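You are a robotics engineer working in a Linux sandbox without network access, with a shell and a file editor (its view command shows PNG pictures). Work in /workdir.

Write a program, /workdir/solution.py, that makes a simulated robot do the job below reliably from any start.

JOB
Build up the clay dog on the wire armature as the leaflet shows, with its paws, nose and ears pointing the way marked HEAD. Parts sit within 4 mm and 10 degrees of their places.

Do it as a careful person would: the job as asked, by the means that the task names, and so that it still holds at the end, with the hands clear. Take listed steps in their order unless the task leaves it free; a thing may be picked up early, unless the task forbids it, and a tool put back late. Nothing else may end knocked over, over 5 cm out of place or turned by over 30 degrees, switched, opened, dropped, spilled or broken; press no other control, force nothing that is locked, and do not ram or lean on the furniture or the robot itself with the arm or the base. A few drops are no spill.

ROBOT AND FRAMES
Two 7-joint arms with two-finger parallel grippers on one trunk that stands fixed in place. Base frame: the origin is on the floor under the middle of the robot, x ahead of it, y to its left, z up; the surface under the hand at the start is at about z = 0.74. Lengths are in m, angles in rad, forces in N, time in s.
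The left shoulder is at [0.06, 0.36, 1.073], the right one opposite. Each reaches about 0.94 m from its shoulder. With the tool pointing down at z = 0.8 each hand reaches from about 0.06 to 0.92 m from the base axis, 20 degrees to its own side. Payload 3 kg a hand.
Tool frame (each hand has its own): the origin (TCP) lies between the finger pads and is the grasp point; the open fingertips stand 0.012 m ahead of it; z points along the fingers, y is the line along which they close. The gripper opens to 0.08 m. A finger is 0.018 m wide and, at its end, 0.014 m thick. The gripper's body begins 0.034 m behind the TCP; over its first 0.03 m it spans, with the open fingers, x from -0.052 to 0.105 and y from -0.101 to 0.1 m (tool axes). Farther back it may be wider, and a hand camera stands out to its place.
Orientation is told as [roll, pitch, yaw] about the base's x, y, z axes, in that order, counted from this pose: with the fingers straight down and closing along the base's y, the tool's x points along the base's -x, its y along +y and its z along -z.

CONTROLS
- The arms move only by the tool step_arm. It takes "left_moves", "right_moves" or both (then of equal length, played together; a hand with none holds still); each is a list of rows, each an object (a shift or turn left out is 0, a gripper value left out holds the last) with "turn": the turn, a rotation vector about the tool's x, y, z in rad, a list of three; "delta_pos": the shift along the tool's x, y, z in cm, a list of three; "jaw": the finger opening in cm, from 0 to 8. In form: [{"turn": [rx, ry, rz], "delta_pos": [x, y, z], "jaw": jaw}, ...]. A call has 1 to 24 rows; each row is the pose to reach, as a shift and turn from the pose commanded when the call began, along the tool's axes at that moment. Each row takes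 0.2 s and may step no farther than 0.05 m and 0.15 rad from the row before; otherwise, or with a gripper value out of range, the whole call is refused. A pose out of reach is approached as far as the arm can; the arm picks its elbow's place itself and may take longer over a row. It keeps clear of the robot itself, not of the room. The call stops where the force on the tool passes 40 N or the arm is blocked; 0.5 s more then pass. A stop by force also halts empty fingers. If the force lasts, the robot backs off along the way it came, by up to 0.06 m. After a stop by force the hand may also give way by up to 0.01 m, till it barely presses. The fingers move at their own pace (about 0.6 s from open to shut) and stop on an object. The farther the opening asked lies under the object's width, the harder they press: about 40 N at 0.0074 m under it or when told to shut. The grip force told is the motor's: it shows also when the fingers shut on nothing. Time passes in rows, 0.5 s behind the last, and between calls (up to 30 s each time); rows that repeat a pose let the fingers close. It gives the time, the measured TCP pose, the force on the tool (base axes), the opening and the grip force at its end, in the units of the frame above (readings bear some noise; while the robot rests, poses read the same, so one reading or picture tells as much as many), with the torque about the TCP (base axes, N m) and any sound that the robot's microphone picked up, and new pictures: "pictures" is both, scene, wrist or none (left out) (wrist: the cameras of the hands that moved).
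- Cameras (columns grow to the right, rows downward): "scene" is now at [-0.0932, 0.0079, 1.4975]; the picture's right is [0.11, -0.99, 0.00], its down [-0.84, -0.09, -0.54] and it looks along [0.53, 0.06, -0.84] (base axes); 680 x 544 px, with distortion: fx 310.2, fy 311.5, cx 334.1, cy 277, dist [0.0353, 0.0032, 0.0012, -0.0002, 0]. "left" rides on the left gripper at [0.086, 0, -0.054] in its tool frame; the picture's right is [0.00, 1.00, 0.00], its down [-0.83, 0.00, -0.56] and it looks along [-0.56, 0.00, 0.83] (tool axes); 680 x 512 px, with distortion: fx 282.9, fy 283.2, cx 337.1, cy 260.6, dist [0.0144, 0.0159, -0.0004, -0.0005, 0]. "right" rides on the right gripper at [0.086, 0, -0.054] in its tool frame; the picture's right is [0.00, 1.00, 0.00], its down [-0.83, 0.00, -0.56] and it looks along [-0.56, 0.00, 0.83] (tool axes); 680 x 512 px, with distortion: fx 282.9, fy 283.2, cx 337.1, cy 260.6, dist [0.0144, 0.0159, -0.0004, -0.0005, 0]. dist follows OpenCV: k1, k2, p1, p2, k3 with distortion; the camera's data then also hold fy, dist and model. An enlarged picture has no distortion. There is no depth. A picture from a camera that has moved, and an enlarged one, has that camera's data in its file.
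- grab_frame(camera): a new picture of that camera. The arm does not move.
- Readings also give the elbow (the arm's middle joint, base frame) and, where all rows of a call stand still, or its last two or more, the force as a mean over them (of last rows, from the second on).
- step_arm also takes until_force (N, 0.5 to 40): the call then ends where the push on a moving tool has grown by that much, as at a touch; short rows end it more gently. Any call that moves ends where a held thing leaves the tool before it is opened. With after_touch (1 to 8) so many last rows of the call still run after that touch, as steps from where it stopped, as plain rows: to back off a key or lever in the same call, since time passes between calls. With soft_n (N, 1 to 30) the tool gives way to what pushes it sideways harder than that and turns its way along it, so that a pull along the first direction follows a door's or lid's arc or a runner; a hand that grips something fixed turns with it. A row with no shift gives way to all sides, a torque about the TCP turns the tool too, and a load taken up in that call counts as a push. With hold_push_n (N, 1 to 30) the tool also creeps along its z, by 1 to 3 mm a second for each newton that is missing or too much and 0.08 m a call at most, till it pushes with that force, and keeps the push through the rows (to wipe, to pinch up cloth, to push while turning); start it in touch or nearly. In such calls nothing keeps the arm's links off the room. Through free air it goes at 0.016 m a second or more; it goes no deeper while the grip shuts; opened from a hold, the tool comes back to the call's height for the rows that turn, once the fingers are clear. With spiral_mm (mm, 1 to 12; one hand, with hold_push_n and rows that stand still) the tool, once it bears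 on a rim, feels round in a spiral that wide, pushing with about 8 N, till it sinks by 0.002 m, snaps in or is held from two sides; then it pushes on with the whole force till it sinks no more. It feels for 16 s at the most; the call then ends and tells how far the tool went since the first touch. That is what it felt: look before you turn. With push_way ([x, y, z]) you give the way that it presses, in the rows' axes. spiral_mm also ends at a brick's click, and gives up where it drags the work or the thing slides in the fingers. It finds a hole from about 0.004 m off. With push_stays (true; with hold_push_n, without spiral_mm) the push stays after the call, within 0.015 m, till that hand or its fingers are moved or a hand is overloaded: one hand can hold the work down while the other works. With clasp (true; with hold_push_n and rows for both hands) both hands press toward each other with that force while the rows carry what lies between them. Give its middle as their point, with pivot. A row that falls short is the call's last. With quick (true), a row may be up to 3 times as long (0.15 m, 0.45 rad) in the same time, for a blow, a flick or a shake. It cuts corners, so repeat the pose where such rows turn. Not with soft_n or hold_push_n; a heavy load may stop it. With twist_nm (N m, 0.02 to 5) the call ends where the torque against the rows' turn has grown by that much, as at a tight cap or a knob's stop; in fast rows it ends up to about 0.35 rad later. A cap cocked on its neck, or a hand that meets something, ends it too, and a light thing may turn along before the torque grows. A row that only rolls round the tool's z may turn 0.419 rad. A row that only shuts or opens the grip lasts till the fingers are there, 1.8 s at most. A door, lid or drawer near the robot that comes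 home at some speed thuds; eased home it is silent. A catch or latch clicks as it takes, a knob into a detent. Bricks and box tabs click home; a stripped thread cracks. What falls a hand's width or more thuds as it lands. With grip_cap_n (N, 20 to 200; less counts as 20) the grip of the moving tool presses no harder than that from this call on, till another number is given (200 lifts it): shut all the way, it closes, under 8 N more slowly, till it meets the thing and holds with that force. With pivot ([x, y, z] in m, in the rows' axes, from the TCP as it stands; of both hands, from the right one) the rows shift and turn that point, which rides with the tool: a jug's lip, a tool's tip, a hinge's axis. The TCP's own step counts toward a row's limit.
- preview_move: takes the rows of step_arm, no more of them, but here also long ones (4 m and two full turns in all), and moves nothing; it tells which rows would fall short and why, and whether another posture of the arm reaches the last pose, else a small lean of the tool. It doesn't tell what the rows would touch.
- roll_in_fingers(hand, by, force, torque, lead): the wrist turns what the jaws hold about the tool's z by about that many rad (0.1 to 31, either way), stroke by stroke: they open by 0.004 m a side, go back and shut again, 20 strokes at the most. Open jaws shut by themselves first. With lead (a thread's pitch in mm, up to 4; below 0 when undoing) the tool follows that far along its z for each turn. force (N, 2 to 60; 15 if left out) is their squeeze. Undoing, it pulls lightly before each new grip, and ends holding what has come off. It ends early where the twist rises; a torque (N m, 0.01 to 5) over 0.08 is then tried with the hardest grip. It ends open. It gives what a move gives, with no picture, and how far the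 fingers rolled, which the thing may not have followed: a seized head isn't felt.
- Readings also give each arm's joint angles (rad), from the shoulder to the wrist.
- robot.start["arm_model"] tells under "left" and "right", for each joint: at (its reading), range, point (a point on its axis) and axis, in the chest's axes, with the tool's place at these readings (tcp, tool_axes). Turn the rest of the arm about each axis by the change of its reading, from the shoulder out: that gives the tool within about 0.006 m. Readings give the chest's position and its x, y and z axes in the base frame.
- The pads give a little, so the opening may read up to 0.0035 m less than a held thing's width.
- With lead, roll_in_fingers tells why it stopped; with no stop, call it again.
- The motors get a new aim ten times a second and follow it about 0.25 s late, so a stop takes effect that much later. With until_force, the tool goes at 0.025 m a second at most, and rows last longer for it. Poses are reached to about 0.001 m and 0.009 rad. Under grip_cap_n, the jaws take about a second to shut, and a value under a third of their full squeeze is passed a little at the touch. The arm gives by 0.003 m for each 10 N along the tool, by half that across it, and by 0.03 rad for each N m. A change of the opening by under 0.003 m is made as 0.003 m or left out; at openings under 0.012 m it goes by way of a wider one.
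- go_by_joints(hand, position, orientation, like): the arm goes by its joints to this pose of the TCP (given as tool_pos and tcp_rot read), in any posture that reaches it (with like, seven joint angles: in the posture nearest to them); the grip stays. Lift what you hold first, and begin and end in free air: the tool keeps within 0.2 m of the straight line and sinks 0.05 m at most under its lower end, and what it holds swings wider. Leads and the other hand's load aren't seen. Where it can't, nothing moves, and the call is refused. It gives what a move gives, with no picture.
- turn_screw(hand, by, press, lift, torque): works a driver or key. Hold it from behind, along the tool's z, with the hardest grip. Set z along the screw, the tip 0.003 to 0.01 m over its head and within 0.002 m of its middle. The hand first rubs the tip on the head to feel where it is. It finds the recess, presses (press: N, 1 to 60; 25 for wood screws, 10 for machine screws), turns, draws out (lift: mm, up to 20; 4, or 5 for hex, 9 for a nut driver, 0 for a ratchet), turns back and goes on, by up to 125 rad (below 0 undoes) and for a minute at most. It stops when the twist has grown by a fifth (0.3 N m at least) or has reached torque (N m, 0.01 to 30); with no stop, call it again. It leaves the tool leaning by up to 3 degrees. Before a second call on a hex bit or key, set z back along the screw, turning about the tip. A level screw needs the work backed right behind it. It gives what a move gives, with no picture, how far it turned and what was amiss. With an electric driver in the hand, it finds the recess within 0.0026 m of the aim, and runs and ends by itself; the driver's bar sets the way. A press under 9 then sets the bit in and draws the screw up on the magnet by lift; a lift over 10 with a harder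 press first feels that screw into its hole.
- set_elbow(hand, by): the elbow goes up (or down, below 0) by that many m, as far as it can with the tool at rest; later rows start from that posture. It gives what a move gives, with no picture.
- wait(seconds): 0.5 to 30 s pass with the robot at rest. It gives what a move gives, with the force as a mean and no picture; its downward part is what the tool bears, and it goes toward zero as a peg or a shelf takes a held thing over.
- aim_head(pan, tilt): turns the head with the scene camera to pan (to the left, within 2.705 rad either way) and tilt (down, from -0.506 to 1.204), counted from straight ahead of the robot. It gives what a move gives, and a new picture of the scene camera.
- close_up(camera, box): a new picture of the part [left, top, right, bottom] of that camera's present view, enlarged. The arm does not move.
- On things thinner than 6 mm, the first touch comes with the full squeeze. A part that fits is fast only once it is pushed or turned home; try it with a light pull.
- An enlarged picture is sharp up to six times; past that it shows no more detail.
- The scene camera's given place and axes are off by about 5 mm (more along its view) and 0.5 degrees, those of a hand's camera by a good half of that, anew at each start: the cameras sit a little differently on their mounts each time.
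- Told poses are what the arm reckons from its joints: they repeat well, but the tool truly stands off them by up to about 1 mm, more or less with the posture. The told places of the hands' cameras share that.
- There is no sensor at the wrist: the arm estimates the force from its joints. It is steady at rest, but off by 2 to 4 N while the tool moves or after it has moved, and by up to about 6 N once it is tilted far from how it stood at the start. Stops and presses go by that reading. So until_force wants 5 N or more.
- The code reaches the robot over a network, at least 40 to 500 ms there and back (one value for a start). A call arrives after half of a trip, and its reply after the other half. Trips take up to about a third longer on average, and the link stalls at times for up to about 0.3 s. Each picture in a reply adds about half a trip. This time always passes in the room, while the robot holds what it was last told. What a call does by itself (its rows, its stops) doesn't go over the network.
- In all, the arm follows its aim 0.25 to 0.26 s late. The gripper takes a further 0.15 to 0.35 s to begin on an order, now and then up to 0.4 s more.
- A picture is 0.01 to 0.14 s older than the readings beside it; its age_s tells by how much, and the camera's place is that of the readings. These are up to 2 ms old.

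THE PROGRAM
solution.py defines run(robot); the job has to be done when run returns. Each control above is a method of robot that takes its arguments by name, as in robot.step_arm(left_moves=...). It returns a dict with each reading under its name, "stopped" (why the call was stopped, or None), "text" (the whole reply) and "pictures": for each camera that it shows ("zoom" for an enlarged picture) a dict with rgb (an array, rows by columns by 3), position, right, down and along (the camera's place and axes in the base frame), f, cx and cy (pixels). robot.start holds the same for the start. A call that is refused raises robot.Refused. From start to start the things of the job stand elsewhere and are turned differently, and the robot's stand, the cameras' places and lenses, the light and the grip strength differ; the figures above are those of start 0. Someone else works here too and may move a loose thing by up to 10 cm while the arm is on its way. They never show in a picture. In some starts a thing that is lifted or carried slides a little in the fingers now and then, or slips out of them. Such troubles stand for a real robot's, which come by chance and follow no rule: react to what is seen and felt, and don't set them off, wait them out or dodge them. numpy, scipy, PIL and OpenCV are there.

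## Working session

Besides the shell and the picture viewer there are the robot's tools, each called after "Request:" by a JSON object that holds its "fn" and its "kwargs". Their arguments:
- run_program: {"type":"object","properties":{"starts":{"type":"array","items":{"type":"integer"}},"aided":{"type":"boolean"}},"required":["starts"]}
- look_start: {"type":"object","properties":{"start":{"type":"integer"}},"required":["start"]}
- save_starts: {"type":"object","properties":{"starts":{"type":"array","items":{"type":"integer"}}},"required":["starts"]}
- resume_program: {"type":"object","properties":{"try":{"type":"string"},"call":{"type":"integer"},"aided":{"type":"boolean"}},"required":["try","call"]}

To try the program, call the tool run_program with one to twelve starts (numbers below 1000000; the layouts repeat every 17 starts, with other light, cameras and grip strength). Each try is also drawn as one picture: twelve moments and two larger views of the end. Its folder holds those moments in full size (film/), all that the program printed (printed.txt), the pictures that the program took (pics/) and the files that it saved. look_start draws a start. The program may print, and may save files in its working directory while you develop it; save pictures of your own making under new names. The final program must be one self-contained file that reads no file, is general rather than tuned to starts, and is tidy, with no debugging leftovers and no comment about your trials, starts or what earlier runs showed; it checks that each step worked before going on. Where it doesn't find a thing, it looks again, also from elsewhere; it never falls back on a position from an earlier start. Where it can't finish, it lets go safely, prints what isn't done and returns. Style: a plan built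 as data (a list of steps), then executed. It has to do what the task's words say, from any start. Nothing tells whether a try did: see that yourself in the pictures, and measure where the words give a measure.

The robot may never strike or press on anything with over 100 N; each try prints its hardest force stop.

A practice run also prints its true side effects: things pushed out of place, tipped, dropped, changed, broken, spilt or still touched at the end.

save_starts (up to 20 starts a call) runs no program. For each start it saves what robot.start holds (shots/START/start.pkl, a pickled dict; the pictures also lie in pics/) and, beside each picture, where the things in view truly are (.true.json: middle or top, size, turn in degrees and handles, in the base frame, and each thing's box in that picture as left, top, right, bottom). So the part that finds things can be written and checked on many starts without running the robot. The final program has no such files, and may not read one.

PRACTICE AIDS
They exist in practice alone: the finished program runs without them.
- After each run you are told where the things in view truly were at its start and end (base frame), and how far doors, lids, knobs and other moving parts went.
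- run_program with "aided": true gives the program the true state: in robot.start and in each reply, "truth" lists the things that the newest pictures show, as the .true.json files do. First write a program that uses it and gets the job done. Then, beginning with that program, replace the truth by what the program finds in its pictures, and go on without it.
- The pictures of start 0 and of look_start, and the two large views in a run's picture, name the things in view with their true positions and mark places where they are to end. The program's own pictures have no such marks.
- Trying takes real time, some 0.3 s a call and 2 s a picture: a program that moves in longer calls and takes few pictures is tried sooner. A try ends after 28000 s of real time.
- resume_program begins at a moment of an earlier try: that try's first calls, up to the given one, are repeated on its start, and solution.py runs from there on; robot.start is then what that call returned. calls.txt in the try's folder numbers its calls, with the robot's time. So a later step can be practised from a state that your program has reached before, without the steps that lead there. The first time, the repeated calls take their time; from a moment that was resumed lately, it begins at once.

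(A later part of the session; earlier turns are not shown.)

```bash
cd /workdir; cat src/c_shape.py src/d_picture.py src/e_fit.py
```

```text
# ------------------------------------------------------------------------------------------ shapes

# The parts, each a stack of convex slices along an axis, with pegs (x, y, bottom, top, radius in mm,
# and sides). A row holds a slice's level and how far it reaches in 24 directions, in 0.1 mm.
MODELS = {}


def loft(levels, reach, axis="z"):
    """The corners of each slice, and the normals of the faces below, between and above the slices."""
    count = reach.shape[1]
    ways = circle(count)
    lines = np.linalg.inv(np.stack([ways, np.roll(ways, -1, 0)], 1))
    flat = (lines @ np.stack([reach, np.roll(reach, -1, 1)], -1)[..., None])[..., 0]
    corners = np.dstack([flat, np.tile(levels[:, None], count)])
    slopes = -np.diff(reach, axis=0) / np.diff(levels)[:, None]
    walls = unit(np.dstack([np.tile(ways, (len(slopes), 1, 1)), slopes]))
    normals = np.concatenate([np.tile(-UP, (1, count, 1)), walls, np.tile(UP, (1, count, 1))])
    order = [2, 0, 1] if axis == "x" else [0, 1, 2]
    return corners[..., order], normals[..., order]


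class Shape:
    """The mesh of a part, with points on its skin and its centre of mass."""

    def __init__(self, name):
        axis, pegs, table = MODELS[name]
        rows = np.array(table.split(), float).reshape(-1, 25) / 1e4
        lofts = [loft(rows[:, 0], rows[:, 1:], axis)]
        for x, y, bottom, top, radius, sides in pegs:
            reach = np.tile(radius + circle(sides) @ [x, y], (2, 1))
            lofts.append(loft(np.array([bottom, top]) / 1e3, reach / 1e3))
        self.name, self.bands = name, []
        edges, faces, quads, quad_normals, first = [], [], [], [], 0
        for corners, normals in lofts:
            index = first + np.arange(corners.size // 3).reshape(corners.shape[:2])
            first += index.size
            self.bands += [index[level:level + 2].ravel() for level in range(len(index) - 1)]
            edges += [np.dstack([index[:-1], index[1:]]), np.dstack([np.roll(index, 1, 1), index])]
            faces += [np.dstack([normals[1:-1], np.roll(normals[1:-1], -1, 1)]),
                      np.dstack([normals[:-1], normals[1:]])]
            rings = np.pad(corners, ((1, 1), (0, 0), (0, 0)), "edge")
            rings[[0, -1]] = rings[[0, -1]].mean(1, keepdims=True)
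            before = np.roll(rings, 1, 1)
            quads.append(np.stack([before[:-1], rings[:-1], rings[1:], before[1:]], 2).reshape(-1, 4, 3))
            quad_normals.append(normals.reshape(-1, 3))
        self.vertices = np.vstack([corners.reshape(-1, 3) for corners, _ in lofts])
        self.edges = np.vstack([pairs.reshape(-1, 2) for pairs in edges])
        self.faces = np.vstack([pairs.reshape(-1, 2, 3) for pairs in faces])
        quads = np.vstack(quads)
        u, v = grid(np.linspace(0, 1, 40), np.linspace(0, 1, 16)).reshape(-1, 2).T
        skin = (np.c_[(1 - u) * (1 - v), u * (1 - v), u * v, (1 - u) * v] @ quads).reshape(-1, 3)
        kept = thinned(skin, 0.0015)
        self.skin, self.normals = skin[kept], np.vstack(quad_normals)[kept // len(u)]
        triangles = np.vstack([quads[:, :3], quads[:, [0, 2, 3]]])
        volumes = np.linalg.det(triangles) / 6
        self.volume, self.centre = volumes.sum(), volumes @ triangles.sum(1) / 4 / volumes.sum()
        self.radius = np.linalg.norm(self.vertices - self.centre, axis=1).max()
        self.hull = self.vertices[ConvexHull(self.vertices).vertices] - self.centre
        ways = grid(*[np.arange(-15, 16, dtype=np.float32)] * 3)
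        self.tips = self.hull[np.stack([(sheet @ self.hull.T).argmax(-1) for sheet in ways])]

    def farthest(self, ways):
        """The points that lie farthest out in these directions, counted from the centre."""
        index = (15 * ways + 15.5).astype(np.int8)
        return self.tips[index[..., 0], index[..., 1], index[..., 2]]

    @cached_property
    def rests(self):
        """The rotations in which the part rests on a table, each with the tilt that makes it fall."""
        ups = np.vstack([-ConvexHull(self.hull).equations[:, :3], sphere(1500)])
        heights = -(ups @ self.hull.T).min(1)
        lower = [(ups[heights < height - 1e-5] @ up).max(initial=0) for up, height in zip(ups, heights)]
        firmness = np.arccos(np.minimum(lower, 1)) / 2
        firm = np.flatnonzero(firmness > 0.11)
        return [(righting(ups[index]), firmness[index]) for index in firm[thinned(ups[firm] + 0.1, 0.2)]]

    def resting(self, rotation, spot):
        """The pose with that rotation in which the part lies on the spot."""
        return pose(rotation, spot - (self.hull @ rotation[2]).min() * UP - rotation @ self.centre)

    def outline(self, picture, frame, spacing=0.0012):
        """Points along the outline in a picture: their places, their pixels and the outward normals."""
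        sight = apply(inverse(frame), picture.eye) - self.vertices[self.edges[:, 0]]
        sides = (self.faces @ sight[..., None])[..., 0]
        rim = np.flatnonzero(sides.prod(1) < 0)
        corners, depth = picture.project(apply(frame, self.vertices))
        scale = picture.focal / depth.mean()
        runs = corners[self.edges[rim, 1]] - corners[self.edges[rim, 0]]
        lengths = np.r_[0, np.cumsum(np.linalg.norm(runs, axis=1))] / scale
        spots = np.arange(spacing / 2, lengths[-1], spacing)
        which, share = np.divmod(np.interp(spots, lengths, np.arange(len(lengths))), 1)
        edge, runs = rim[which.astype(int)], unit(runs[which.astype(int)])
        start, end = self.vertices[self.edges[edge].T]
        points = apply(frame, start + share[:, None] * (end - start))
        pixels, normals = picture.project(points)[0], runs[:, ::-1] * [1, -1]
        outward = unit((np.abs(sides[edge, ::-1, None]) * self.faces[edge]).sum(1)) @ frame[:3, :3].T
        normals *= np.sign(((picture.project(points + 1e-4 * outward)[0] - pixels) * normals).sum(1))[:, None]
        zoom = 1 / (0.00025 * scale)
        origin = corners.min(0) - 6 / zoom
        canvas = np.zeros(((corners.max(0) - origin) * zoom + 7).astype(int)[::-1], np.uint8)
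        self.draw(canvas, (corners - origin) * zoom)
        column, row = np.round((pixels - origin) * zoom + 2 * normals).astype(int).T
        outer = canvas[row, column] == 0
        return points[outer], pixels[outer], normals[outer]

    def draw(self, canvas, corners):
        corners = np.round(np.clip(corners, -1e4, 1e4) * 16).astype(np.int32)
        for band in self.bands:
            cv2.fillConvexPoly(canvas, cv2.convexHull(corners[band]), 1, shift=4)


class Part:
    """A clay part and where it is."""

    def __init__(self, shape, frame, match=1.0):
        self.shape, self.frame, self.match = shape, frame, match
        self.centre, self.skin = apply(frame, shape.centre), apply(frame, shape.skin)


# ---------------------------------------------------------------------------------------- pictures

class Camera:
    """A hand camera: its lens, the error of its mount and the colour in which it shows the table."""

    def __init__(self, shot):
        self.focal, self.centre = shot["f"], np.array([shot["cx"], shot["cy"]])
        self.size = np.array(shot["rgb"].shape[1::-1])
        self.mount = np.zeros(6)
        self.table_colour = self.redness = None

    def box(self, target, radius, fingers):
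        """The part of the view around a ball that is given in the tool frame."""
        local = (target - CAMERA_AT) @ CAMERA_AXES
        middle = self.centre + self.focal * local[:2] / local[2]
        room = np.array([self.size[0], self.size[1] if fingers else self.centre[1] + 0.24 * self.focal])
        half = np.clip(radius * self.focal * np.linalg.norm(local) / local[2] ** 2, 43, room[1] / 2)
        span = np.minimum(2 * half * self.size / self.size[1], room)
        corner = np.clip(middle - span / 2, 0, room - span)
        return [int(value) for value in (*corner, *(corner + span))]

    def learn_colour(self, pictures):
        pixels = np.vstack([cv2.blur(picture.rgb, (5, 5))[::8, ::8].reshape(-1, 3) for picture in pictures])
        green = pixels[:, 1] / (pixels[:, 0] + 1.0 * pixels[:, 2] + 5)
        self.table_colour = np.median(pixels[green > np.percentile(green, 75)], 0)
        self.redness = float(self.table_colour[0] / self.table_colour[2])


class Picture:
    """An enlarged picture. "screen" is the pose and opening of a hand that may hide things in it."""

    def __init__(self, shot, camera, screen=None):
        self.rgb, self.camera, self.screen = shot["rgb"], camera, screen
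        axes = np.stack([shot["right"], shot["down"], shot["along"]], 1)
        self.told = pose(turn(turn_vector(axes)), shot["position"])
        self.focal, self.centre = shot["f"], np.array([shot["cx"], shot["cy"]]) - 0.5
        self.size = np.array(self.rgb.shape[1::-1])
        self.holder, self.blind = np.eye(4), np.zeros(self.rgb.shape[:2], bool)
        self.place()

    def place(self, shift=np.zeros(3)):
        mount = self.camera.mount
        self.frame = pose(position=shift) @ self.told @ pose(turn(mount[:3]), mount[3:])
        self.eye, self.shift = self.frame[:3, 3], shift

    @cached_property
    def clay(self):
        """Above zero on clay, brass and wood, below it on all else. Red is guessed where it is burnt out."""
        red, green, blue = cv2.split(self.rgb.astype(np.float32))
        table = self.camera.table_colour
        guess = green * np.float32(1.55 * table[0] / table[1]) + 70 * (green > 245)
        red = np.where(red > 245, np.maximum(red, guess), red).astype(np.float32)
        return cv2.GaussianBlur(red - 1.8 * self.camera.redness * blue, (0, 0), 0.8).round().astype(np.int16)

    @cached_property
    def ground(self):
        """1 on the table, 2 on a mat, else 0."""
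        colours = cv2.blur(self.rgb, (5, 5))
        red, green, blue = cv2.split(colours / np.float32(self.camera.table_colour))
        grey = (red + blue) / (2 * green + 0.01)
        mat = (grey < 1.3) & (blue > 0.93 * red) & (green < 1.7)
        plain = (blue > 0.8 * red) & (green > 0.25) & (colours[..., 1] < 245)
        return np.where(grey < 1.12, 1, 2 * mat).astype(np.uint8) * plain

    @cached_property
    def gap(self):
        """The distance in pixels to the rim of what may be clay, below zero within it."""
        mask = ((self.clay > 2) | self.blind).astype(np.uint8)
        outside, inside = (cv2.distanceTransform(side, cv2.DIST_L2, 3) for side in (1 - mask, mask))
        return (outside - inside).clip(-1000, 1000).astype(np.float16)

    def silhouette(self, points):
        """The pixels that a convex thing with these points covers."""
        (pixels, depth), mask = self.project(points), np.zeros(self.blind.shape, np.uint8)
        if (depth > 0.03).sum() > 2:
            cv2.fillConvexPoly(mask, cv2.convexHull(pixels[depth > 0.03].astype(np.int32)), 1)
        return mask > 0

    def project(self, points):
        local = (points - self.eye) @ self.frame[:3, :3]
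        depth = np.maximum(local[..., 2], 0.01)
        return self.centre + self.focal * local[..., :2] / depth[..., None], depth

    def shows(self, pixels, border=4):
        return ((pixels > border) & (pixels < self.size - 1 - border)).all(-1)

    def sample(self, image, pixels):
        pixels = pixels.astype(np.float32)
        return cv2.remap(image, pixels[..., 0], pixels[..., 1], cv2.INTER_LINEAR, None, cv2.BORDER_REPLICATE)

    def nearest(self, image, pixels):
        index = np.clip(pixels + 0.5, 0, self.size - 1).astype(np.int32)
        return image[index[..., 1], index[..., 0]]

    def sight_planes(self, pixels, normals):
        """Normals, in the camera's axes, of the planes of sight through lines in the picture."""
        return unit(np.c_[normals, -(normals * (pixels - self.centre)).sum(1) / self.focal])


# ------------------------------------------------------------------------------------ finding parts

def in_sight(picture, points, pixels):
    visible = picture.shows(pixels, 6) & ~picture.nearest(picture.blind, pixels)
    return visible & ~hidden(points, picture.eye, *picture.screen) if picture.screen else visible


def is_there(part, picture):
    """Whether nearly all that should be in sight of a part looks like clay."""
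    points = apply(part.frame, part.shape.skin - 0.002 * part.shape.normals)
    pixels = picture.project(points)[0]
    clay = picture.nearest(picture.clay, pixels[in_sight(picture, points, pixels)])
    return (clay < 0).sum() < 0.15 * len(clay) + 20


def outline_edges(shape, picture, frame, reach, on_clay):
    """The outline points for which an edge is found, the planes of sight through those edges, and
    the counts of points in sight and of points where there is plainly no clay.

    An edge is where the clay's colour ends or, with on_clay, any step in colour."""
    points, pixels, normals = shape.outline(picture, frame)
    visible = in_sight(picture, points, pixels)
    if not visible.any():
        return np.zeros((0, 3)), np.zeros((0, 3)), 0, 0
    points, pixels, normals = points[visible], pixels[visible], normals[visible]
    scale = picture.focal / picture.project(points)[1].mean()
    steps = np.arange(-int(reach * scale) - 6, int(reach * scale) + 7)
    spots, along = pixels[:, None] + steps[:, None] * normals[:, None], normals[:, None, ::-1] * [1.2, -1.2]
    colours = sum(picture.sample(picture.rgb, spots + side * along) / 3 for side in (-1, 0, 1))
    slopes = ndimage.gaussian_filter1d(colours, 1.4, axis=1, order=1)[:, 4:-4]
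    clay = picture.sample(picture.clay, spots)
    drops = slopes @ [-1, 0, 1.2 * picture.camera.redness] * (clay[:, 8:] < 0.3 * clay[:, :-8])
    if on_clay:
        drops = np.maximum(drops, 0.4 * np.linalg.norm(slopes, axis=2))
    column, strength = peaks(drops * (clay[:, :-8] > 2) * np.exp(-(steps[4:-4] / steps[-1]) ** 2))
    edges = pixels + (column + steps[4])[:, None] * normals
    planes = picture.sight_planes(edges, normals) @ picture.frame[:3, :3].T
    empty = picture.nearest(picture.clay, pixels - 0.0012 * scale * normals) < 0
    return points[strength > 1.5], planes[strength > 1.5], len(points), empty.sum()


def fit_part(shape, pictures, frame, reaches=(0.005, 0.003, 0.002, 0.001, 0.001),
             spread=(0.3, 0.3, 0.3, 0.01, 0.01, 0.01), on_clay=False):
    """Fits a part's outline to the pictures. The frame is given in the pictures' holder.

    The state holds the part's turn and shift, a shift of all pictures and one of each picture."""
    spread = np.r_[spread, [0.0007] * 3, [0.0004] * 3 * len(pictures)]
    state, centred = np.zeros(len(spread)), frame @ pose(position=shape.centre)
    back = pose(position=-shape.centre)
    for reach in reaches:
        hessian, gradient, agreeing, count = np.diag(spread ** -2.0), state / spread ** 2, 0, 0
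        for index, picture in enumerate(pictures):
            own = slice(9 + 3 * index, 12 + 3 * index)
            holder = pose(position=-state[6:9] - state[own]) @ picture.holder
            middle = holder @ centred @ pose(turn(state[:3]), state[3:6])
            points, planes, seen, empty = outline_edges(shape, picture, middle @ back, reach, on_clay)
            errors, local = ((points - picture.eye) * planes).sum(1), planes @ middle[:3, :3]
            rates = np.zeros((len(errors), len(state)))
            rates[:, :9] = np.c_[np.cross(apply(inverse(middle), points), local), local, -planes]
            rates[:, own] = -planes
            weighted = rates.T / (1 + (3 * errors / reach) ** 2) / 0.0005 ** 2
            hessian, gradient = hessian + weighted @ rates, gradient + weighted @ errors
            agreeing, count = agreeing + np.exp(-(errors / 0.0006) ** 2).sum() - empty, count + seen
        state -= np.linalg.solve(hessian, gradient)
    return Part(shape, centred @ pose(turn(state[:3]), state[3:6]) @ back, agreeing / max(count, 20))


def best_fit(shape, pictures, frames, **options):
    return max((fit_part(shape, pictures, frame, **options) for frame in frames), key=lambda part: part.match)


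def spun(shape, frame):
    """A pose turned to all sides about the part's own axis, for some parts look much alike from two sides."""
    about = pose(position=shape.centre)
    return frame @ about @ pose(turn_z(np.arange(8) * np.pi / 4)) @ inverse(about)


def rough_fits(shape, pictures, seed, ground):
    """Tries a part in all orientations at a spot. Gives the best few poses, each with its misfit."""
    rotations = (turn_z(np.arange(14) * np.pi / 7)[:, None] @ righting(sphere(56))).reshape(-1, 3, 3)
    centres = np.tile(seed, (len(rotations), 1))
    centres[:, 2] = ground.at(seed) - (shape.farthest(-rotations[:, 2]) * rotations[:, 2]).sum(1)
    ways = np.vstack([circle(12) @ righting(unit(picture.eye - seed))[:2] for picture in pictures])
    for softness, keep in [(0.01, 784), (0.006, 150), (0.004, 60), (0.002, 40), (0.0015, 25), (0.0025, 25)]:
        arms = shape.farthest(ways @ rotations) @ np.swapaxes(rotations, 1, 2)
        errors = []
        for picture, points in zip(pictures, np.split(centres[:, None] + arms, len(pictures), 1)):
            pixels, depth = picture.project(points)
            errors.append(picture.nearest(picture.gap, pixels) * depth / picture.focal)
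        errors = np.hstack(errors)
        misfit = (np.minimum(np.abs(errors), 2 * softness) + np.clip(errors, 0, 4 * softness)).mean(1)
        kept = np.argsort(misfit)[:keep]
        rates = np.dstack([np.cross(arms[kept], ways), np.tile(ways, (len(kept), 1, 1))])
        weighted = np.swapaxes(rates, 1, 2) / (1 + (errors[kept, None] / softness) ** 2)
        damping = np.diag([3e-4] * 3 + [1] * 3)
        change = -np.linalg.solve(weighted @ rates + damping, weighted @ errors[kept, :, None])[..., 0]
        rotations, centres = turn(change[:, :3]) @ rotations[kept], centres[kept] + change[:, 3:]
    fits = []
    for rotation, centre, value in zip(rotations, centres, misfit[kept]):
        if all(np.sum(rotation * frame[:3, :3]) < 2.8 for _, _, frame in fits):
            fits.append((value, shape, pose(rotation, centre - rotation @ shape.centre)))
    return fits[:5]


def best_views(pictures, points, count=7):
    """The pictures that show the points best, from directions far apart."""
    middle, chosen = points.mean(0), []
    options = [(picture, unit(picture.eye - middle)) for picture in pictures
               if picture.shows(picture.project(points)[0]).mean() > 0.97
               and picture.nearest(picture.blind, picture.project(points)[0]).mean() < 0.3]
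    while options and len(chosen) < count:
        merits = [picture.focal / picture.project(middle)[1]
                  * min([np.linalg.norm(way - other) for _, other in chosen] + [0.7]) for picture, way in options]
        chosen.append(options.pop(int(np.argmax(merits))))
    return [picture for picture, _ in chosen]


def recognise(lump, pictures, shapes, ground):
    """The part that best explains a lump of cubes, or a piece of it; None if no part does."""
    volume, views, best = len(lump) * 0.003 ** 3, best_views(pictures, lump), None
    shapes = [shape for shape in shapes if shape.volume < 1.1 * volume]
    if len(views) < 2 or not shapes:
        return None
    pieces = [lump[np.linalg.norm(lump - spot, axis=1) < 0.03].mean(0) for spot in lump[thinned(lump, 0.03)]]
    for seeds in ([lump.mean(0)], np.array(pieces)[thinned(np.array(pieces) * [1, 1, 0], 0.015)]):
        fits = [fit for seed in seeds for shape in shapes for fit in rough_fits(shape, views, seed, ground)]
        fits.sort(key=lambda fit: fit[0])
        for rank, (misfit, shape, frame) in enumerate(fits):
            if rank < 5 or misfit < 1.4 * fits[0][0] and all(shape is not fit[1] for fit in fits[:rank]):
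                part = fit_part(shape, views, frame)
                if best is None or part.match > best.match:
                    best = part
        if best.match > 0.55:
            break
    return best if best.match > 0.4 else None


def lumps(cubes):
    """Groups of cubes that touch, the largest last."""
    if not len(cubes):
        return []
    index = tuple(np.round((cubes - cubes.min(0)) / 0.003).astype(int).T)
    filled = np.zeros(np.max(index, 1) + 1, bool)
    filled[index] = True
    labels = ndimage.label(filled)[0][index]
    return sorted((cubes[labels == label] for label in np.unique(labels)), key=len)


def apart_from(part, cubes):
    """The cubes that are neither in a part nor close beside, over or under it."""
    return cubes[cKDTree(part.skin[:, :2]).query(cubes[:, :2], distance_upper_bound=0.005)[0] > 0.005]
```

```bash
cd /workdir; cat src/f_scene.py src/k_plan.py
```

```text
# ------------------------------------------------------------------------------------------- scene

class Relief:
    """A map of heights in cells of 1 mm."""

    def __init__(self, heights):
        self.heights, self.wider = heights, {}

    @classmethod
    def level(cls, height):
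        return cls(np.full(np.round(1000 * (AREA[1] - AREA[0])).astype(int), height, np.float32))

    def cells(self, points):
        index = (1000 * (points[..., :2] - AREA[0]) + 0.5).astype(np.int32)
        return index[..., 0].clip(0, len(self.heights) - 1), index[..., 1].clip(0, self.heights.shape[1] - 1)

    def at(self, points):
        return self.heights[self.cells(points)]

    def plus(self, *clouds):
        heights = self.heights.copy()
        for points in clouds:
            np.maximum.at(heights, self.cells(points), points[:, 2].astype(np.float32))
        return Relief(heights)

    def fill(self, corners, height):
        cv2.fillConvexPoly(self.heights, cv2.convexHull(np.stack(self.cells(corners)[::-1], 1)), height)
        self.wider.clear()

    def widened(self, margin):
        if margin not in self.wider:
            self.wider[margin] = Relief(cv2.dilate(self.heights, disc(1000 * margin)))
        return self.wider[margin]

    def hides(self, target, eye):
        """Whether something stands between the eye and the surroundings of the target."""
        ray = target + np.outer(np.arange(0.045, 0.4, 0.004), unit(eye - target))
        return (self.at(ray) > ray[:, 2]).sum() > 2

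    def touches(self, centres, radii):
        """For each set of balls, whether one of them reaches down into the relief."""
        spots = centres[:, :, None] + radii[:, None, None] * sphere(300)[140:]
        return (self.widened(0.006).at(spots) > spots[..., 2]).any((1, 2))


def armature_blocks(margin=0.0):
    """Points on the bottom and top of each wire and of each piece of the post."""
    blocks = [(foot, 0.0013, 0.0013, 0, WIRE_TOP) for foot in WIRES] + [(POST, *block) for block in POST_BLOCKS]
    return [foot + grid(np.linspace(-1, 1, 20) * (x + margin), np.linspace(-1, 1, 20) * (y + margin),
                        [bottom - margin, top + margin]).reshape(-1, 3) for foot, x, y, bottom, top in blocks]


def prism(corners, top):
    return np.array([[*corner, height] for corner in corners for height in np.linspace(TABLE, top, 9)])


class Scene:
    """What is known of the table: the fixed things, the loose parts and the parts already built in."""

    def __init__(self, pictures, armature, shapes):
        self.armature, self.shapes = armature, shapes
        self.loose, self.built, self.strays, self.screens = [], [], np.zeros((0, 3)), []
        self.ground = Relief.level(TABLE)
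        cells = grid(*map(np.arange, *AREA, [0.003] * 2), [TABLE + 0.006])[:, :, 0]
        table, mat, clay = (share_of_views(pictures, cells, test) for test in (
            lambda picture: picture.ground == 1, lambda picture: picture.ground == 2, lambda picture: picture.clay > 2))

        def patches(mask, core=True):
            labels, count = ndimage.label(ndimage.binary_opening(mask, np.ones((5, 5))))
            return [cells[(labels == label) & core][:, :2].astype(np.float32) for label in range(1, count + 1)]
        self.edge = cv2.convexHull(max(patches(table + mat + clay > 0.7), key=len))
        for patch in patches(mat > 0.5):
            middle, size, angle = cv2.minAreaRect(patch)
            if min(size) > 0.06 and self.room(middle) > 0:
                corners = cv2.boxPoints((middle, (size[0] + 0.005, size[1] + 0.005), angle))
                self.ground.fill(corners, MAT_TOP)
                self.screens += [prism(side, MAT_TOP) for side in zip(corners, np.roll(corners, 1, 0))]
        self.ground.fill(apply(armature, BOARD), BOARD_TOP)
        covered = (table + mat < 0.2) & (self.ground.widened(0.01).at(cells) < BOARD_TOP - 0.001)
        for patch in patches(covered, ndimage.binary_opening(covered & (clay < 0.5), np.ones((2, 2)))):
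            patch = patch[[max(self.room(spot), self.room(spot - [0.2, 0])) > 0.012 for spot in patch]]
            if len(patch) > 150:
                self.ground.fill(patch, TALLEST)
                self.screens.append(prism(cv2.convexHull(patch)[:, 0], TALLEST))

    def room(self, spot):
        """How far a spot lies within the table's edge."""
        return cv2.pointPolygonTest(self.edge, (float(spot[0]), float(spot[1])), True)

    def relief(self, without=None):
        """The heights of everything, with one loose part left out."""
        skins = [part.skin for part in self.loose + self.built if part is not without]
        return self.ground.plus(self.strays, apply(self.armature, np.vstack(armature_blocks())), *skins)

    def free_spots(self, place, count=4):
        """Level spots within easy reach where the part from a place could be set down, the roomiest first."""
        heights = place.relief.widened(0.003).heights[::5, ::5]
        cells = np.dstack([AREA[0] + 0.005 * grid(*map(np.arange, heights.shape)), heights])
        level = ndimage.distance_transform_edt(ndimage.morphological_gradient(heights, 3) < 0.001) * 0.005
        clear = ndimage.distance_transform_edt(heights < MAT_TOP + 0.012) * 0.005
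        aside = (np.abs(cells[..., :2] - [0.46, 0]) - [0.1, 0.3]).clip(0).sum(2)
        merit = np.minimum(clear, 0.13) - 0.3 * aside - 0.02 * (heights > TABLE + 0.005)
        usable = (level > place.shape.radius + 0.01) & (heights < MAT_TOP + 0.001) & (aside < 0.25)
        spots = []
        for spot in cells[usable][np.argsort(-merit[usable])]:
            if self.room(spot) > 0.08 and all(np.linalg.norm(spot - other) > 0.12 for other in spots):
                spots.append(spot)
                if len(spots) == count:
                    break
        return spots

    def mark_blind(self, picture, target=None):
        """Marks in a picture what the fixed things and the dog may hide, of all or of a target."""
        blocks = [apply(self.armature, block) for block in armature_blocks(0.002)]
        for points in self.screens + blocks + [part.skin for part in self.built]:
            if target is None or (points.mean(0) - target)[:2] @ unit((picture.eye - target)[:2]) > 0.008:
                picture.blind |= picture.silhouette(points)
        picture.blind &= picture.ground != 1

    def carve(self, pictures, low, high):
        """The small cubes off the board, between two corners, that look like clay in all the pictures."""
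        cells = grid(*map(np.arange, low, high, [0.003] * 2), [0]).reshape(-1, 3)
        cells[:, 2] = self.ground.widened(0.003).at(cells)
        cells = cells[cells[:, 2] < BOARD_TOP - 0.001].astype(np.float32)
        found = []
        for height in np.arange(TABLE + 0.003, TABLE + 0.095, 0.003):
            cubes = cells[cells[:, 2] < height - 0.002] * [1, 1, 0] + height * UP
            free, clay = np.zeros((2, len(cubes)), int)
            for picture in pictures:
                pixels, depth = picture.project(cubes)
                shown = picture.shows(pixels)
                free += shown & (picture.nearest(picture.gap, pixels) * depth > 0.001 * picture.focal)
                clay += shown & (picture.nearest(picture.clay, pixels) > 2)
                cubes, free, clay = cubes[free < 2], free[free < 2], clay[free < 2]
            found.append(cubes[clay >= 3 + 5 * free])
        return np.vstack(found)

    def unexplained(self, pictures, cubes):
        """The cubes that look like clay where neither a known part nor the board or the table's rim shows."""
        cubes = cubes[[self.room(cube) > 0.008 for cube in cubes]]
        board, votes = prism(apply(self.armature, BOARD)[:, :2], BOARD_TOP), np.zeros(len(cubes))
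        for picture in pictures:
            known = (picture.blind | picture.silhouette(board)).astype(np.uint8)
            for part in self.loose:
                part.shape.draw(known, picture.project(apply(part.frame, part.shape.vertices))[0])
            pixels, depth = picture.project(cubes)
            apart = picture.nearest(cv2.distanceTransform(1 - known, cv2.DIST_L2, 3), pixels) * depth / picture.focal
            votes += picture.shows(pixels) & (picture.nearest(picture.clay, pixels) > 2) & (apart > 0.002)
        return cubes[votes >= 2]

    def survey(self, pictures, low, high, target=None):
        """Finds anew the loose parts between two corners, and the pins and whatever else is there."""
        def within(points):
            return ((points[..., :2] > low) & (points[..., :2] < high)).all(-1)
        for picture in pictures:
            self.mark_blind(picture, target)
        cubes = self.carve(pictures, low - 0.03, high + 0.03)
        self.loose = [part for part in self.loose if not within(part.centre)]
        for part in self.loose:
            cubes = apart_from(part, cubes)
        pending, rest = lumps(cubes), np.zeros((0, 3))
        while pending:
            lump = pending.pop()
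            part = recognise(lump, pictures, self.shapes.values(), self.ground) if within(lump).any() else None
            if part is None or len(apart_from(part, lump)) > 0.95 * len(lump):
                rest = np.vstack([rest, lump[within(lump)]])
            else:
                self.loose.append(part)
                pending += lumps(apart_from(part, lump))
        self.strays = np.vstack([self.strays[~within(self.strays)], self.unexplained(pictures, rest) + 0.001 * UP])


# ------------------------------------------------------------------------------------ choosing grips

Move = namedtuple("Move", "cost grip width opening start goal hand joints", defaults=[None, None])


def hand_skin(boxes, spacing):
    """Rows of: a point on the hand, the normal there, and the way that it moves as the fingers open."""
    rows = []
    for low, high, finger in boxes:
        lines = [np.linspace(start, end, int((end - start) / spacing) + 2) for start, end in zip(low, high)]
        for axis in range(3):
            for side, level in ((-1, low[axis]), (1, high[axis])):
                face = grid(*lines[:axis], [level], *lines[axis + 1:]).reshape(-1, 3)
                rows.append(np.c_[face, np.tile([*side * np.eye(3)[axis], 0, finger / 2, 0], (len(face), 1))])
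    return np.vstack(rows)


FINGER_SKIN, BODY_SKIN = hand_skin(HAND[:4], 0.004), hand_skin(HAND[4:], 0.009)
TWIST = 0.15
ROUGH_SKIN = np.vstack([FINGER_SKIN[::5], BODY_SKIN[::11]])
TOOL_AXES = np.concatenate([
    (turn_z(np.radians(np.arange(0, 360, step)))[:, None] @ turn([np.radians(roll), 0, 0])
     @ turn(np.outer(np.radians(np.arange(0, 360, 15)), [0, 1, 0])) @ POINTING_DOWN).reshape(-1, 3, 3)
    for roll, step in [(0, 7.5)] + [(side * roll, 15) for roll in range(15, 90, 15) for side in (-1, 1)]])


@lru_cache(maxsize=4000)
def contacts(shape, index):
    """The best grips on a part with these tool axes: tool poses in its frame, widths and costs.

    A grip is good if the part gets no narrower between the pads when it slides or twists."""
    axes = TOOL_AXES[index]
    (x, y, z), normals = ((shape.skin - shape.centre) @ axes).T, shape.normals @ axes
    across, along = np.arange(x.min() - 0.006, x.max() + 0.006, 0.003), z.min() + np.arange(-0.012, 0.035, 0.003)
    pad_middles, means, overhang, cover = grid(across, along + 0.002), [], [], 0
    for side in (1, -1):
        on = side * normals[:, 1] > -0.1
        in_line, ahead = np.abs(x[on] - across[:, None]) < 0.009, z[on, None] - along
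        weights = in_line * np.exp(side * y[on] / 0.0005)
        twisted = np.exp(side * TWIST * circle(6) @ [x, z] / 0.0005)
        values = np.vstack([np.ones(len(x)), side * y, x, z, x ** 2 + z ** 2, *normals.T[::2], twisted])[:, on]
        on_pad = (np.abs(ahead - 0.002) < 0.01).astype(float)
        sums = np.stack([weights @ (value[:, None] * on_pad) for value in values], 2)
        cover = cover + in_line * np.abs(normals[on, 1]) @ on_pad / 250
        means.append(sums[..., 1:] / (sums[..., :1] + 1e-90))
        overhang.append(0.0005 * np.log((weights @ (ahead < -0.008) + 1e-90) / (sums[..., 0] + 1e-90)))
    means = np.array(means)
    depth, spot = means[..., 0], means[..., 1:3]
    width = (depth.sum(0) + 0.001).clip(0.001)
    slope = np.linalg.norm(means[..., 4:6], axis=-1).max(0)
    twist = (TWIST / 2 - 0.0005 * np.log(means[..., 6:] + 1e-90).sum(0).min(-1) / width / TWIST).clip(0, 1)
    near, far = ((width - cv2.erode(width, disc(cells))) / (0.006 * cells) for cells in (1, 2))
    wedge = np.maximum(near, np.linalg.norm(means[..., 4:6].mean(0), axis=-1))
    patch = np.sqrt(np.abs(means[..., 3] - (spot ** 2).sum(-1))).mean(0)
    off_pad = np.abs(spot.mean(0) - pad_middles).max(-1) / 0.0095
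    lever = np.linalg.norm(spot.mean(0), axis=-1)
    cost = 10 * slope ** 2 + (twist / 0.125) ** 3 + np.minimum((wedge / 0.16) ** 3, 22 * wedge) + 12 * far ** 2
    cost += 2 * np.exp(-patch / 0.004) + 1.5 * off_pad ** 4 + 2.5 * (1 - np.minimum(cover, 1)) ** 2
    cost += 1.2e6 * shape.volume * lever + 150 * (width - 0.058).clip(0)
    usable = (slope < 0.5) & (twist < 0.3) & (off_pad < 0.9) & (width > 0.008) & (width < 0.072)
    usable &= np.max(overhang, 0) < 0.002
    points = np.dstack([pad_middles[..., 0], (depth[0] - depth[1]) / 2, pad_middles[..., 1] - 0.002])[usable]
    return points @ axes.T + shape.centre, width[usable], cost[usable]


def alike(first, second):
    """Whether two grips put the fingers and the hand in much the same place."""
    return all(np.linalg.norm(apply(first, skin[:, :3]) - apply(second, skin[:, :3]), axis=1).max() < most
               for skin, most in ((FINGER_SKIN, 0.0045), (BODY_SKIN, 0.015)))


class Place:
    """A pose of a part among other things, to which the hand comes straight down.

    Where the hand cannot come low enough, the part may be let go up to "drop" above that pose. At a seat,
    the wire or peg enters when the part is still "entry" above it. Tool poses like the shunned ones,
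    with which an attempt has failed, are avoided."""

    MARGINS = {0.0045: 0, 0.003: 0.7, 0.0015: 2.2}

    def __init__(self, shape, frame, relief, shunned=(), drop=0.0, entry=0.0):
        self.shape, self.frame, self.relief, self.drop, self.entry = shape, frame, relief, drop, entry
        self.shunned = [tool[:3, :3] for tool in shunned
                        if np.linalg.norm(tool[:3, 3] - apply(frame, shape.centre)) < shape.radius + 0.02]

    @cached_property
    def own(self):
        return Relief.level(0).plus(apply(self.frame, self.shape.skin))

    def awkwardness(self, axes):
        """The cost of the hand's lean here, for tool axes in the part's frame."""
        axes = self.frame[:3, :3] @ axes
        _, roll, upright = axes[:, 2].T
        cost = 2.5 * (1 + upright) + 12 * roll ** 2
        for other in self.shunned:
            cost += 4 * ((axes * other).sum((1, 2)) > 2.85)
        return np.where((upright < -0.47) & (np.abs(roll) < 0.43), cost, np.inf)

    def covered(self):
        """Whether something lies on the part."""
        skin = apply(self.frame, self.shape.skin)
        return (self.relief.at(skin) > np.maximum(skin[:, 2] + 0.004, MAT_TOP + 0.01)).mean() > 0.05

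    def lift(self, relief, skin, axes, points, openings):
        """How much higher the hand would have to be for its skin to clear the relief by 2 mm."""
        rotation = self.frame[:3, :3] @ axes
        skin = skin[skin[:, 3:6] @ rotation[2] < -0.01]
        spots = apply(self.frame, points)[:, None] + skin[:, :3] @ rotation.T
        spots += openings[:, None, None] * (skin[:, 6:] @ rotation.T)
        return ((relief.at(spots) - spots[..., 2]).max(1) + 0.002).clip(0)

    def judge(self, axes, points, widths, drop):
        """For grips with the same tool axes: their cost here, the opening needed and the drop."""
        result = np.tile([np.inf, 0, 0], (len(points), 1))
        needed = np.maximum(self.lift(self.relief.widened(0.0015), FINGER_SKIN, axes, points, widths),
                            self.lift(self.relief.widened(0.006), BODY_SKIN, axes, points, widths))
        live = (needed <= drop) & (self.lift(self.own.widened(0.003), BODY_SKIN, axes, points, widths) == 0)
        for margin, penalty in self.MARGINS.items():
            for extra in (0.003, 0.011):
                chosen = np.flatnonzero(live & (result[:, 0] > penalty + 250 * needed))
                openings = np.minimum(widths[chosen] + 2 * margin + extra, FULL_OPEN)
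                fingers = (FINGER_SKIN, axes, points[chosen], openings)
                drops = np.maximum(needed[chosen], self.lift(self.relief.widened(margin), *fingers))
                costs = penalty + 250 * drops
                better = (drops <= drop) & (costs < result[chosen, 0])
                better &= self.lift(self.own.widened(margin), *fingers) == 0
                result[chosen[better]] = np.c_[costs, openings, drops][better]
        return result.T

    def postures(self, arm, grips):
        """For each grip the posture at travel height from which the arm comes down, and the cost."""
        tools = self.frame @ grips
        joints, strain = arm.best(tools)
        strain[self.relief.touches(*arm.balls(joints)) | arm.cramped(joints)] = np.inf
        for goals in np.swapaxes(way_up(arm, tools), 0, 1):
            before = joints
            joints, there = arm.solve(goals, joints, 30, ease=0.1)
            smooth = (np.abs(joints - before).max(1) < 1.5) & ~arm.cramped(joints)
            strain = np.where(smooth, np.maximum(strain, there), np.inf)
        return joints, np.where(strain < 4.5, 0.5 * strain, np.inf)


class Anywhere(Place):
    """A way of lying on a bare table, at a spot that is still to be chosen."""

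    BARE = Relief.level(TABLE)

    def __init__(self, shape, rotation, drop):
        super().__init__(shape, shape.resting(rotation, np.r_[AREA.mean(0), TABLE]), self.BARE, drop=drop)

    def postures(self, arm, grips):
        return np.zeros((len(grips), 7)), np.zeros(len(grips))


def find_move(arms, start, goal, limit):
    """The cheapest move of a part from one place to the other; None if none costs less than the limit."""
    leans = start.awkwardness(TOOL_AXES) + goal.awkwardness(TOOL_AXES)
    best = None
    for batch in np.array_split(np.argsort(leans), len(leans) // 120):
        moves = []
        for index in batch[leans[batch] + 2 < limit]:
            axes, (points, widths, costs) = TOOL_AXES[index], contacts(start.shape, index)
            costs = costs + leans[index]
            least = costs.copy()
            for place, drop in ((goal, goal.drop), (start, 0)):
                drops = place.lift(place.relief.widened(0.0015), ROUGH_SKIN, axes, points, widths)
                least += np.where(drops <= drop, 250 * drops, np.inf)
            kept = np.argsort(least)[:min(20, (least + 1 < limit).sum())]
            if len(kept):
                points, widths = points[kept], widths[kept]
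                here, openings, _ = start.judge(axes, points, widths, 0)
                costs = costs[kept] + here + goal.judge(axes, points, widths, goal.drop)[0]
                pick = costs.argmin()
                if costs[pick] + 0.5 < limit:
                    moves.append(Move(costs[pick], pose(axes, points[pick]), widths[pick], openings[pick], start, goal))
        for hand, arm in arms.items() if moves else ():
            grips = np.array([move.grip for move in moves])
            joints, costs = start.postures(arm, grips)
            costs += goal.postures(arm, grips)[1] + [move.cost for move in moves]
            pick = costs.argmin()
            if costs[pick] < limit:
                limit, best = costs[pick], moves[pick]._replace(cost=costs[pick], hand=hand, joints=joints[pick])
    return best


def cheapest_move(arms, starts, goals, limit):
    best = None
    for start, goal in product(starts, goals):
        best = find_move(arms, start, goal, best.cost if best else limit) or best
    return best


def best_spot(arms, first, onward, goals, spots, limit):
    """Where and which way round to set a part down, for a move like the first one and one to a goal."""
    start, rest, shape = first.start, first.goal.frame[:3, :3], first.start.shape
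    best, least = None, np.inf
    for index, spot in enumerate(sorted(spots, key=lambda spot: SIDE[first.hand] * spot[1] < -0.2)):
        for angle in heading(start.frame @ pose(rest.T)) + (np.array([0, 2, 1, 3]) + index / 2) * np.pi / 2:
            stage = Place(shape, shape.resting(turn_z(angle) @ rest, spot), start.relief, drop=first.goal.drop)
            move = find_move(arms, start, stage, min(limit, first.cost + least))
            excess = move.cost - first.cost if move else np.inf
            if move and goals:
                second = cheapest_move(arms, [stage], goals, min(limit, onward.cost + least - excess))
                excess += second.cost - onward.cost if second else np.inf
            if excess < least:
                best, least = move, excess
            if least < 1.5 + 0.5 * index:
                return best
    return best


def find_staging(arms, start, goals, spots, limit, depth=1, rests=None):
    """A move that sets a part down on a free spot, such that one of the goals can be reached after it
    is set down at most "depth" times. Without goals any way of lying will do."""
    shape = start.shape
    trials = {Anywhere(shape, rest, min(0.02 * firmness, 0.012)): max(1 / firmness - 4, 0)
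              for rest, firmness in rests or shape.rests}
    firsts = {trial: find_move(arms, start, trial, limit - wobble) for trial, wobble in trials.items()}
    for remaining in range(depth, 0, -1):
        onward = {trial: cheapest_move(arms, [trial], goals, limit) for trial, wobble in trials.items()
                  if firsts[trial] or remaining > 1 and not wobble}
        ways = {trial: firsts[trial].cost + trials[trial] + (move.cost if move else 0)
                for trial, move in onward.items() if firsts[trial] and (move or not goals)}
        for trial in sorted(ways, key=ways.get)[:3]:
            move = best_spot(arms, firsts[trial], onward[trial], goals, spots, limit)
            if move:
                return move
        goals = [trial for trial, move in onward.items() if move]
        trials = {trial: wobble for trial, wobble in trials.items() if trial not in goals}
        if not goals:
            break
    return None


def find_tipping(arms, start, spots, limit):
    """A move that lays a part on a side next to the one on which it lies, to settle as it will."""
    sides = righting(circle(12) @ start.frame[:2, :3])
    return find_staging(arms, start, [], spots, limit, rests=[(side, 0.25) for side in sides])
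```

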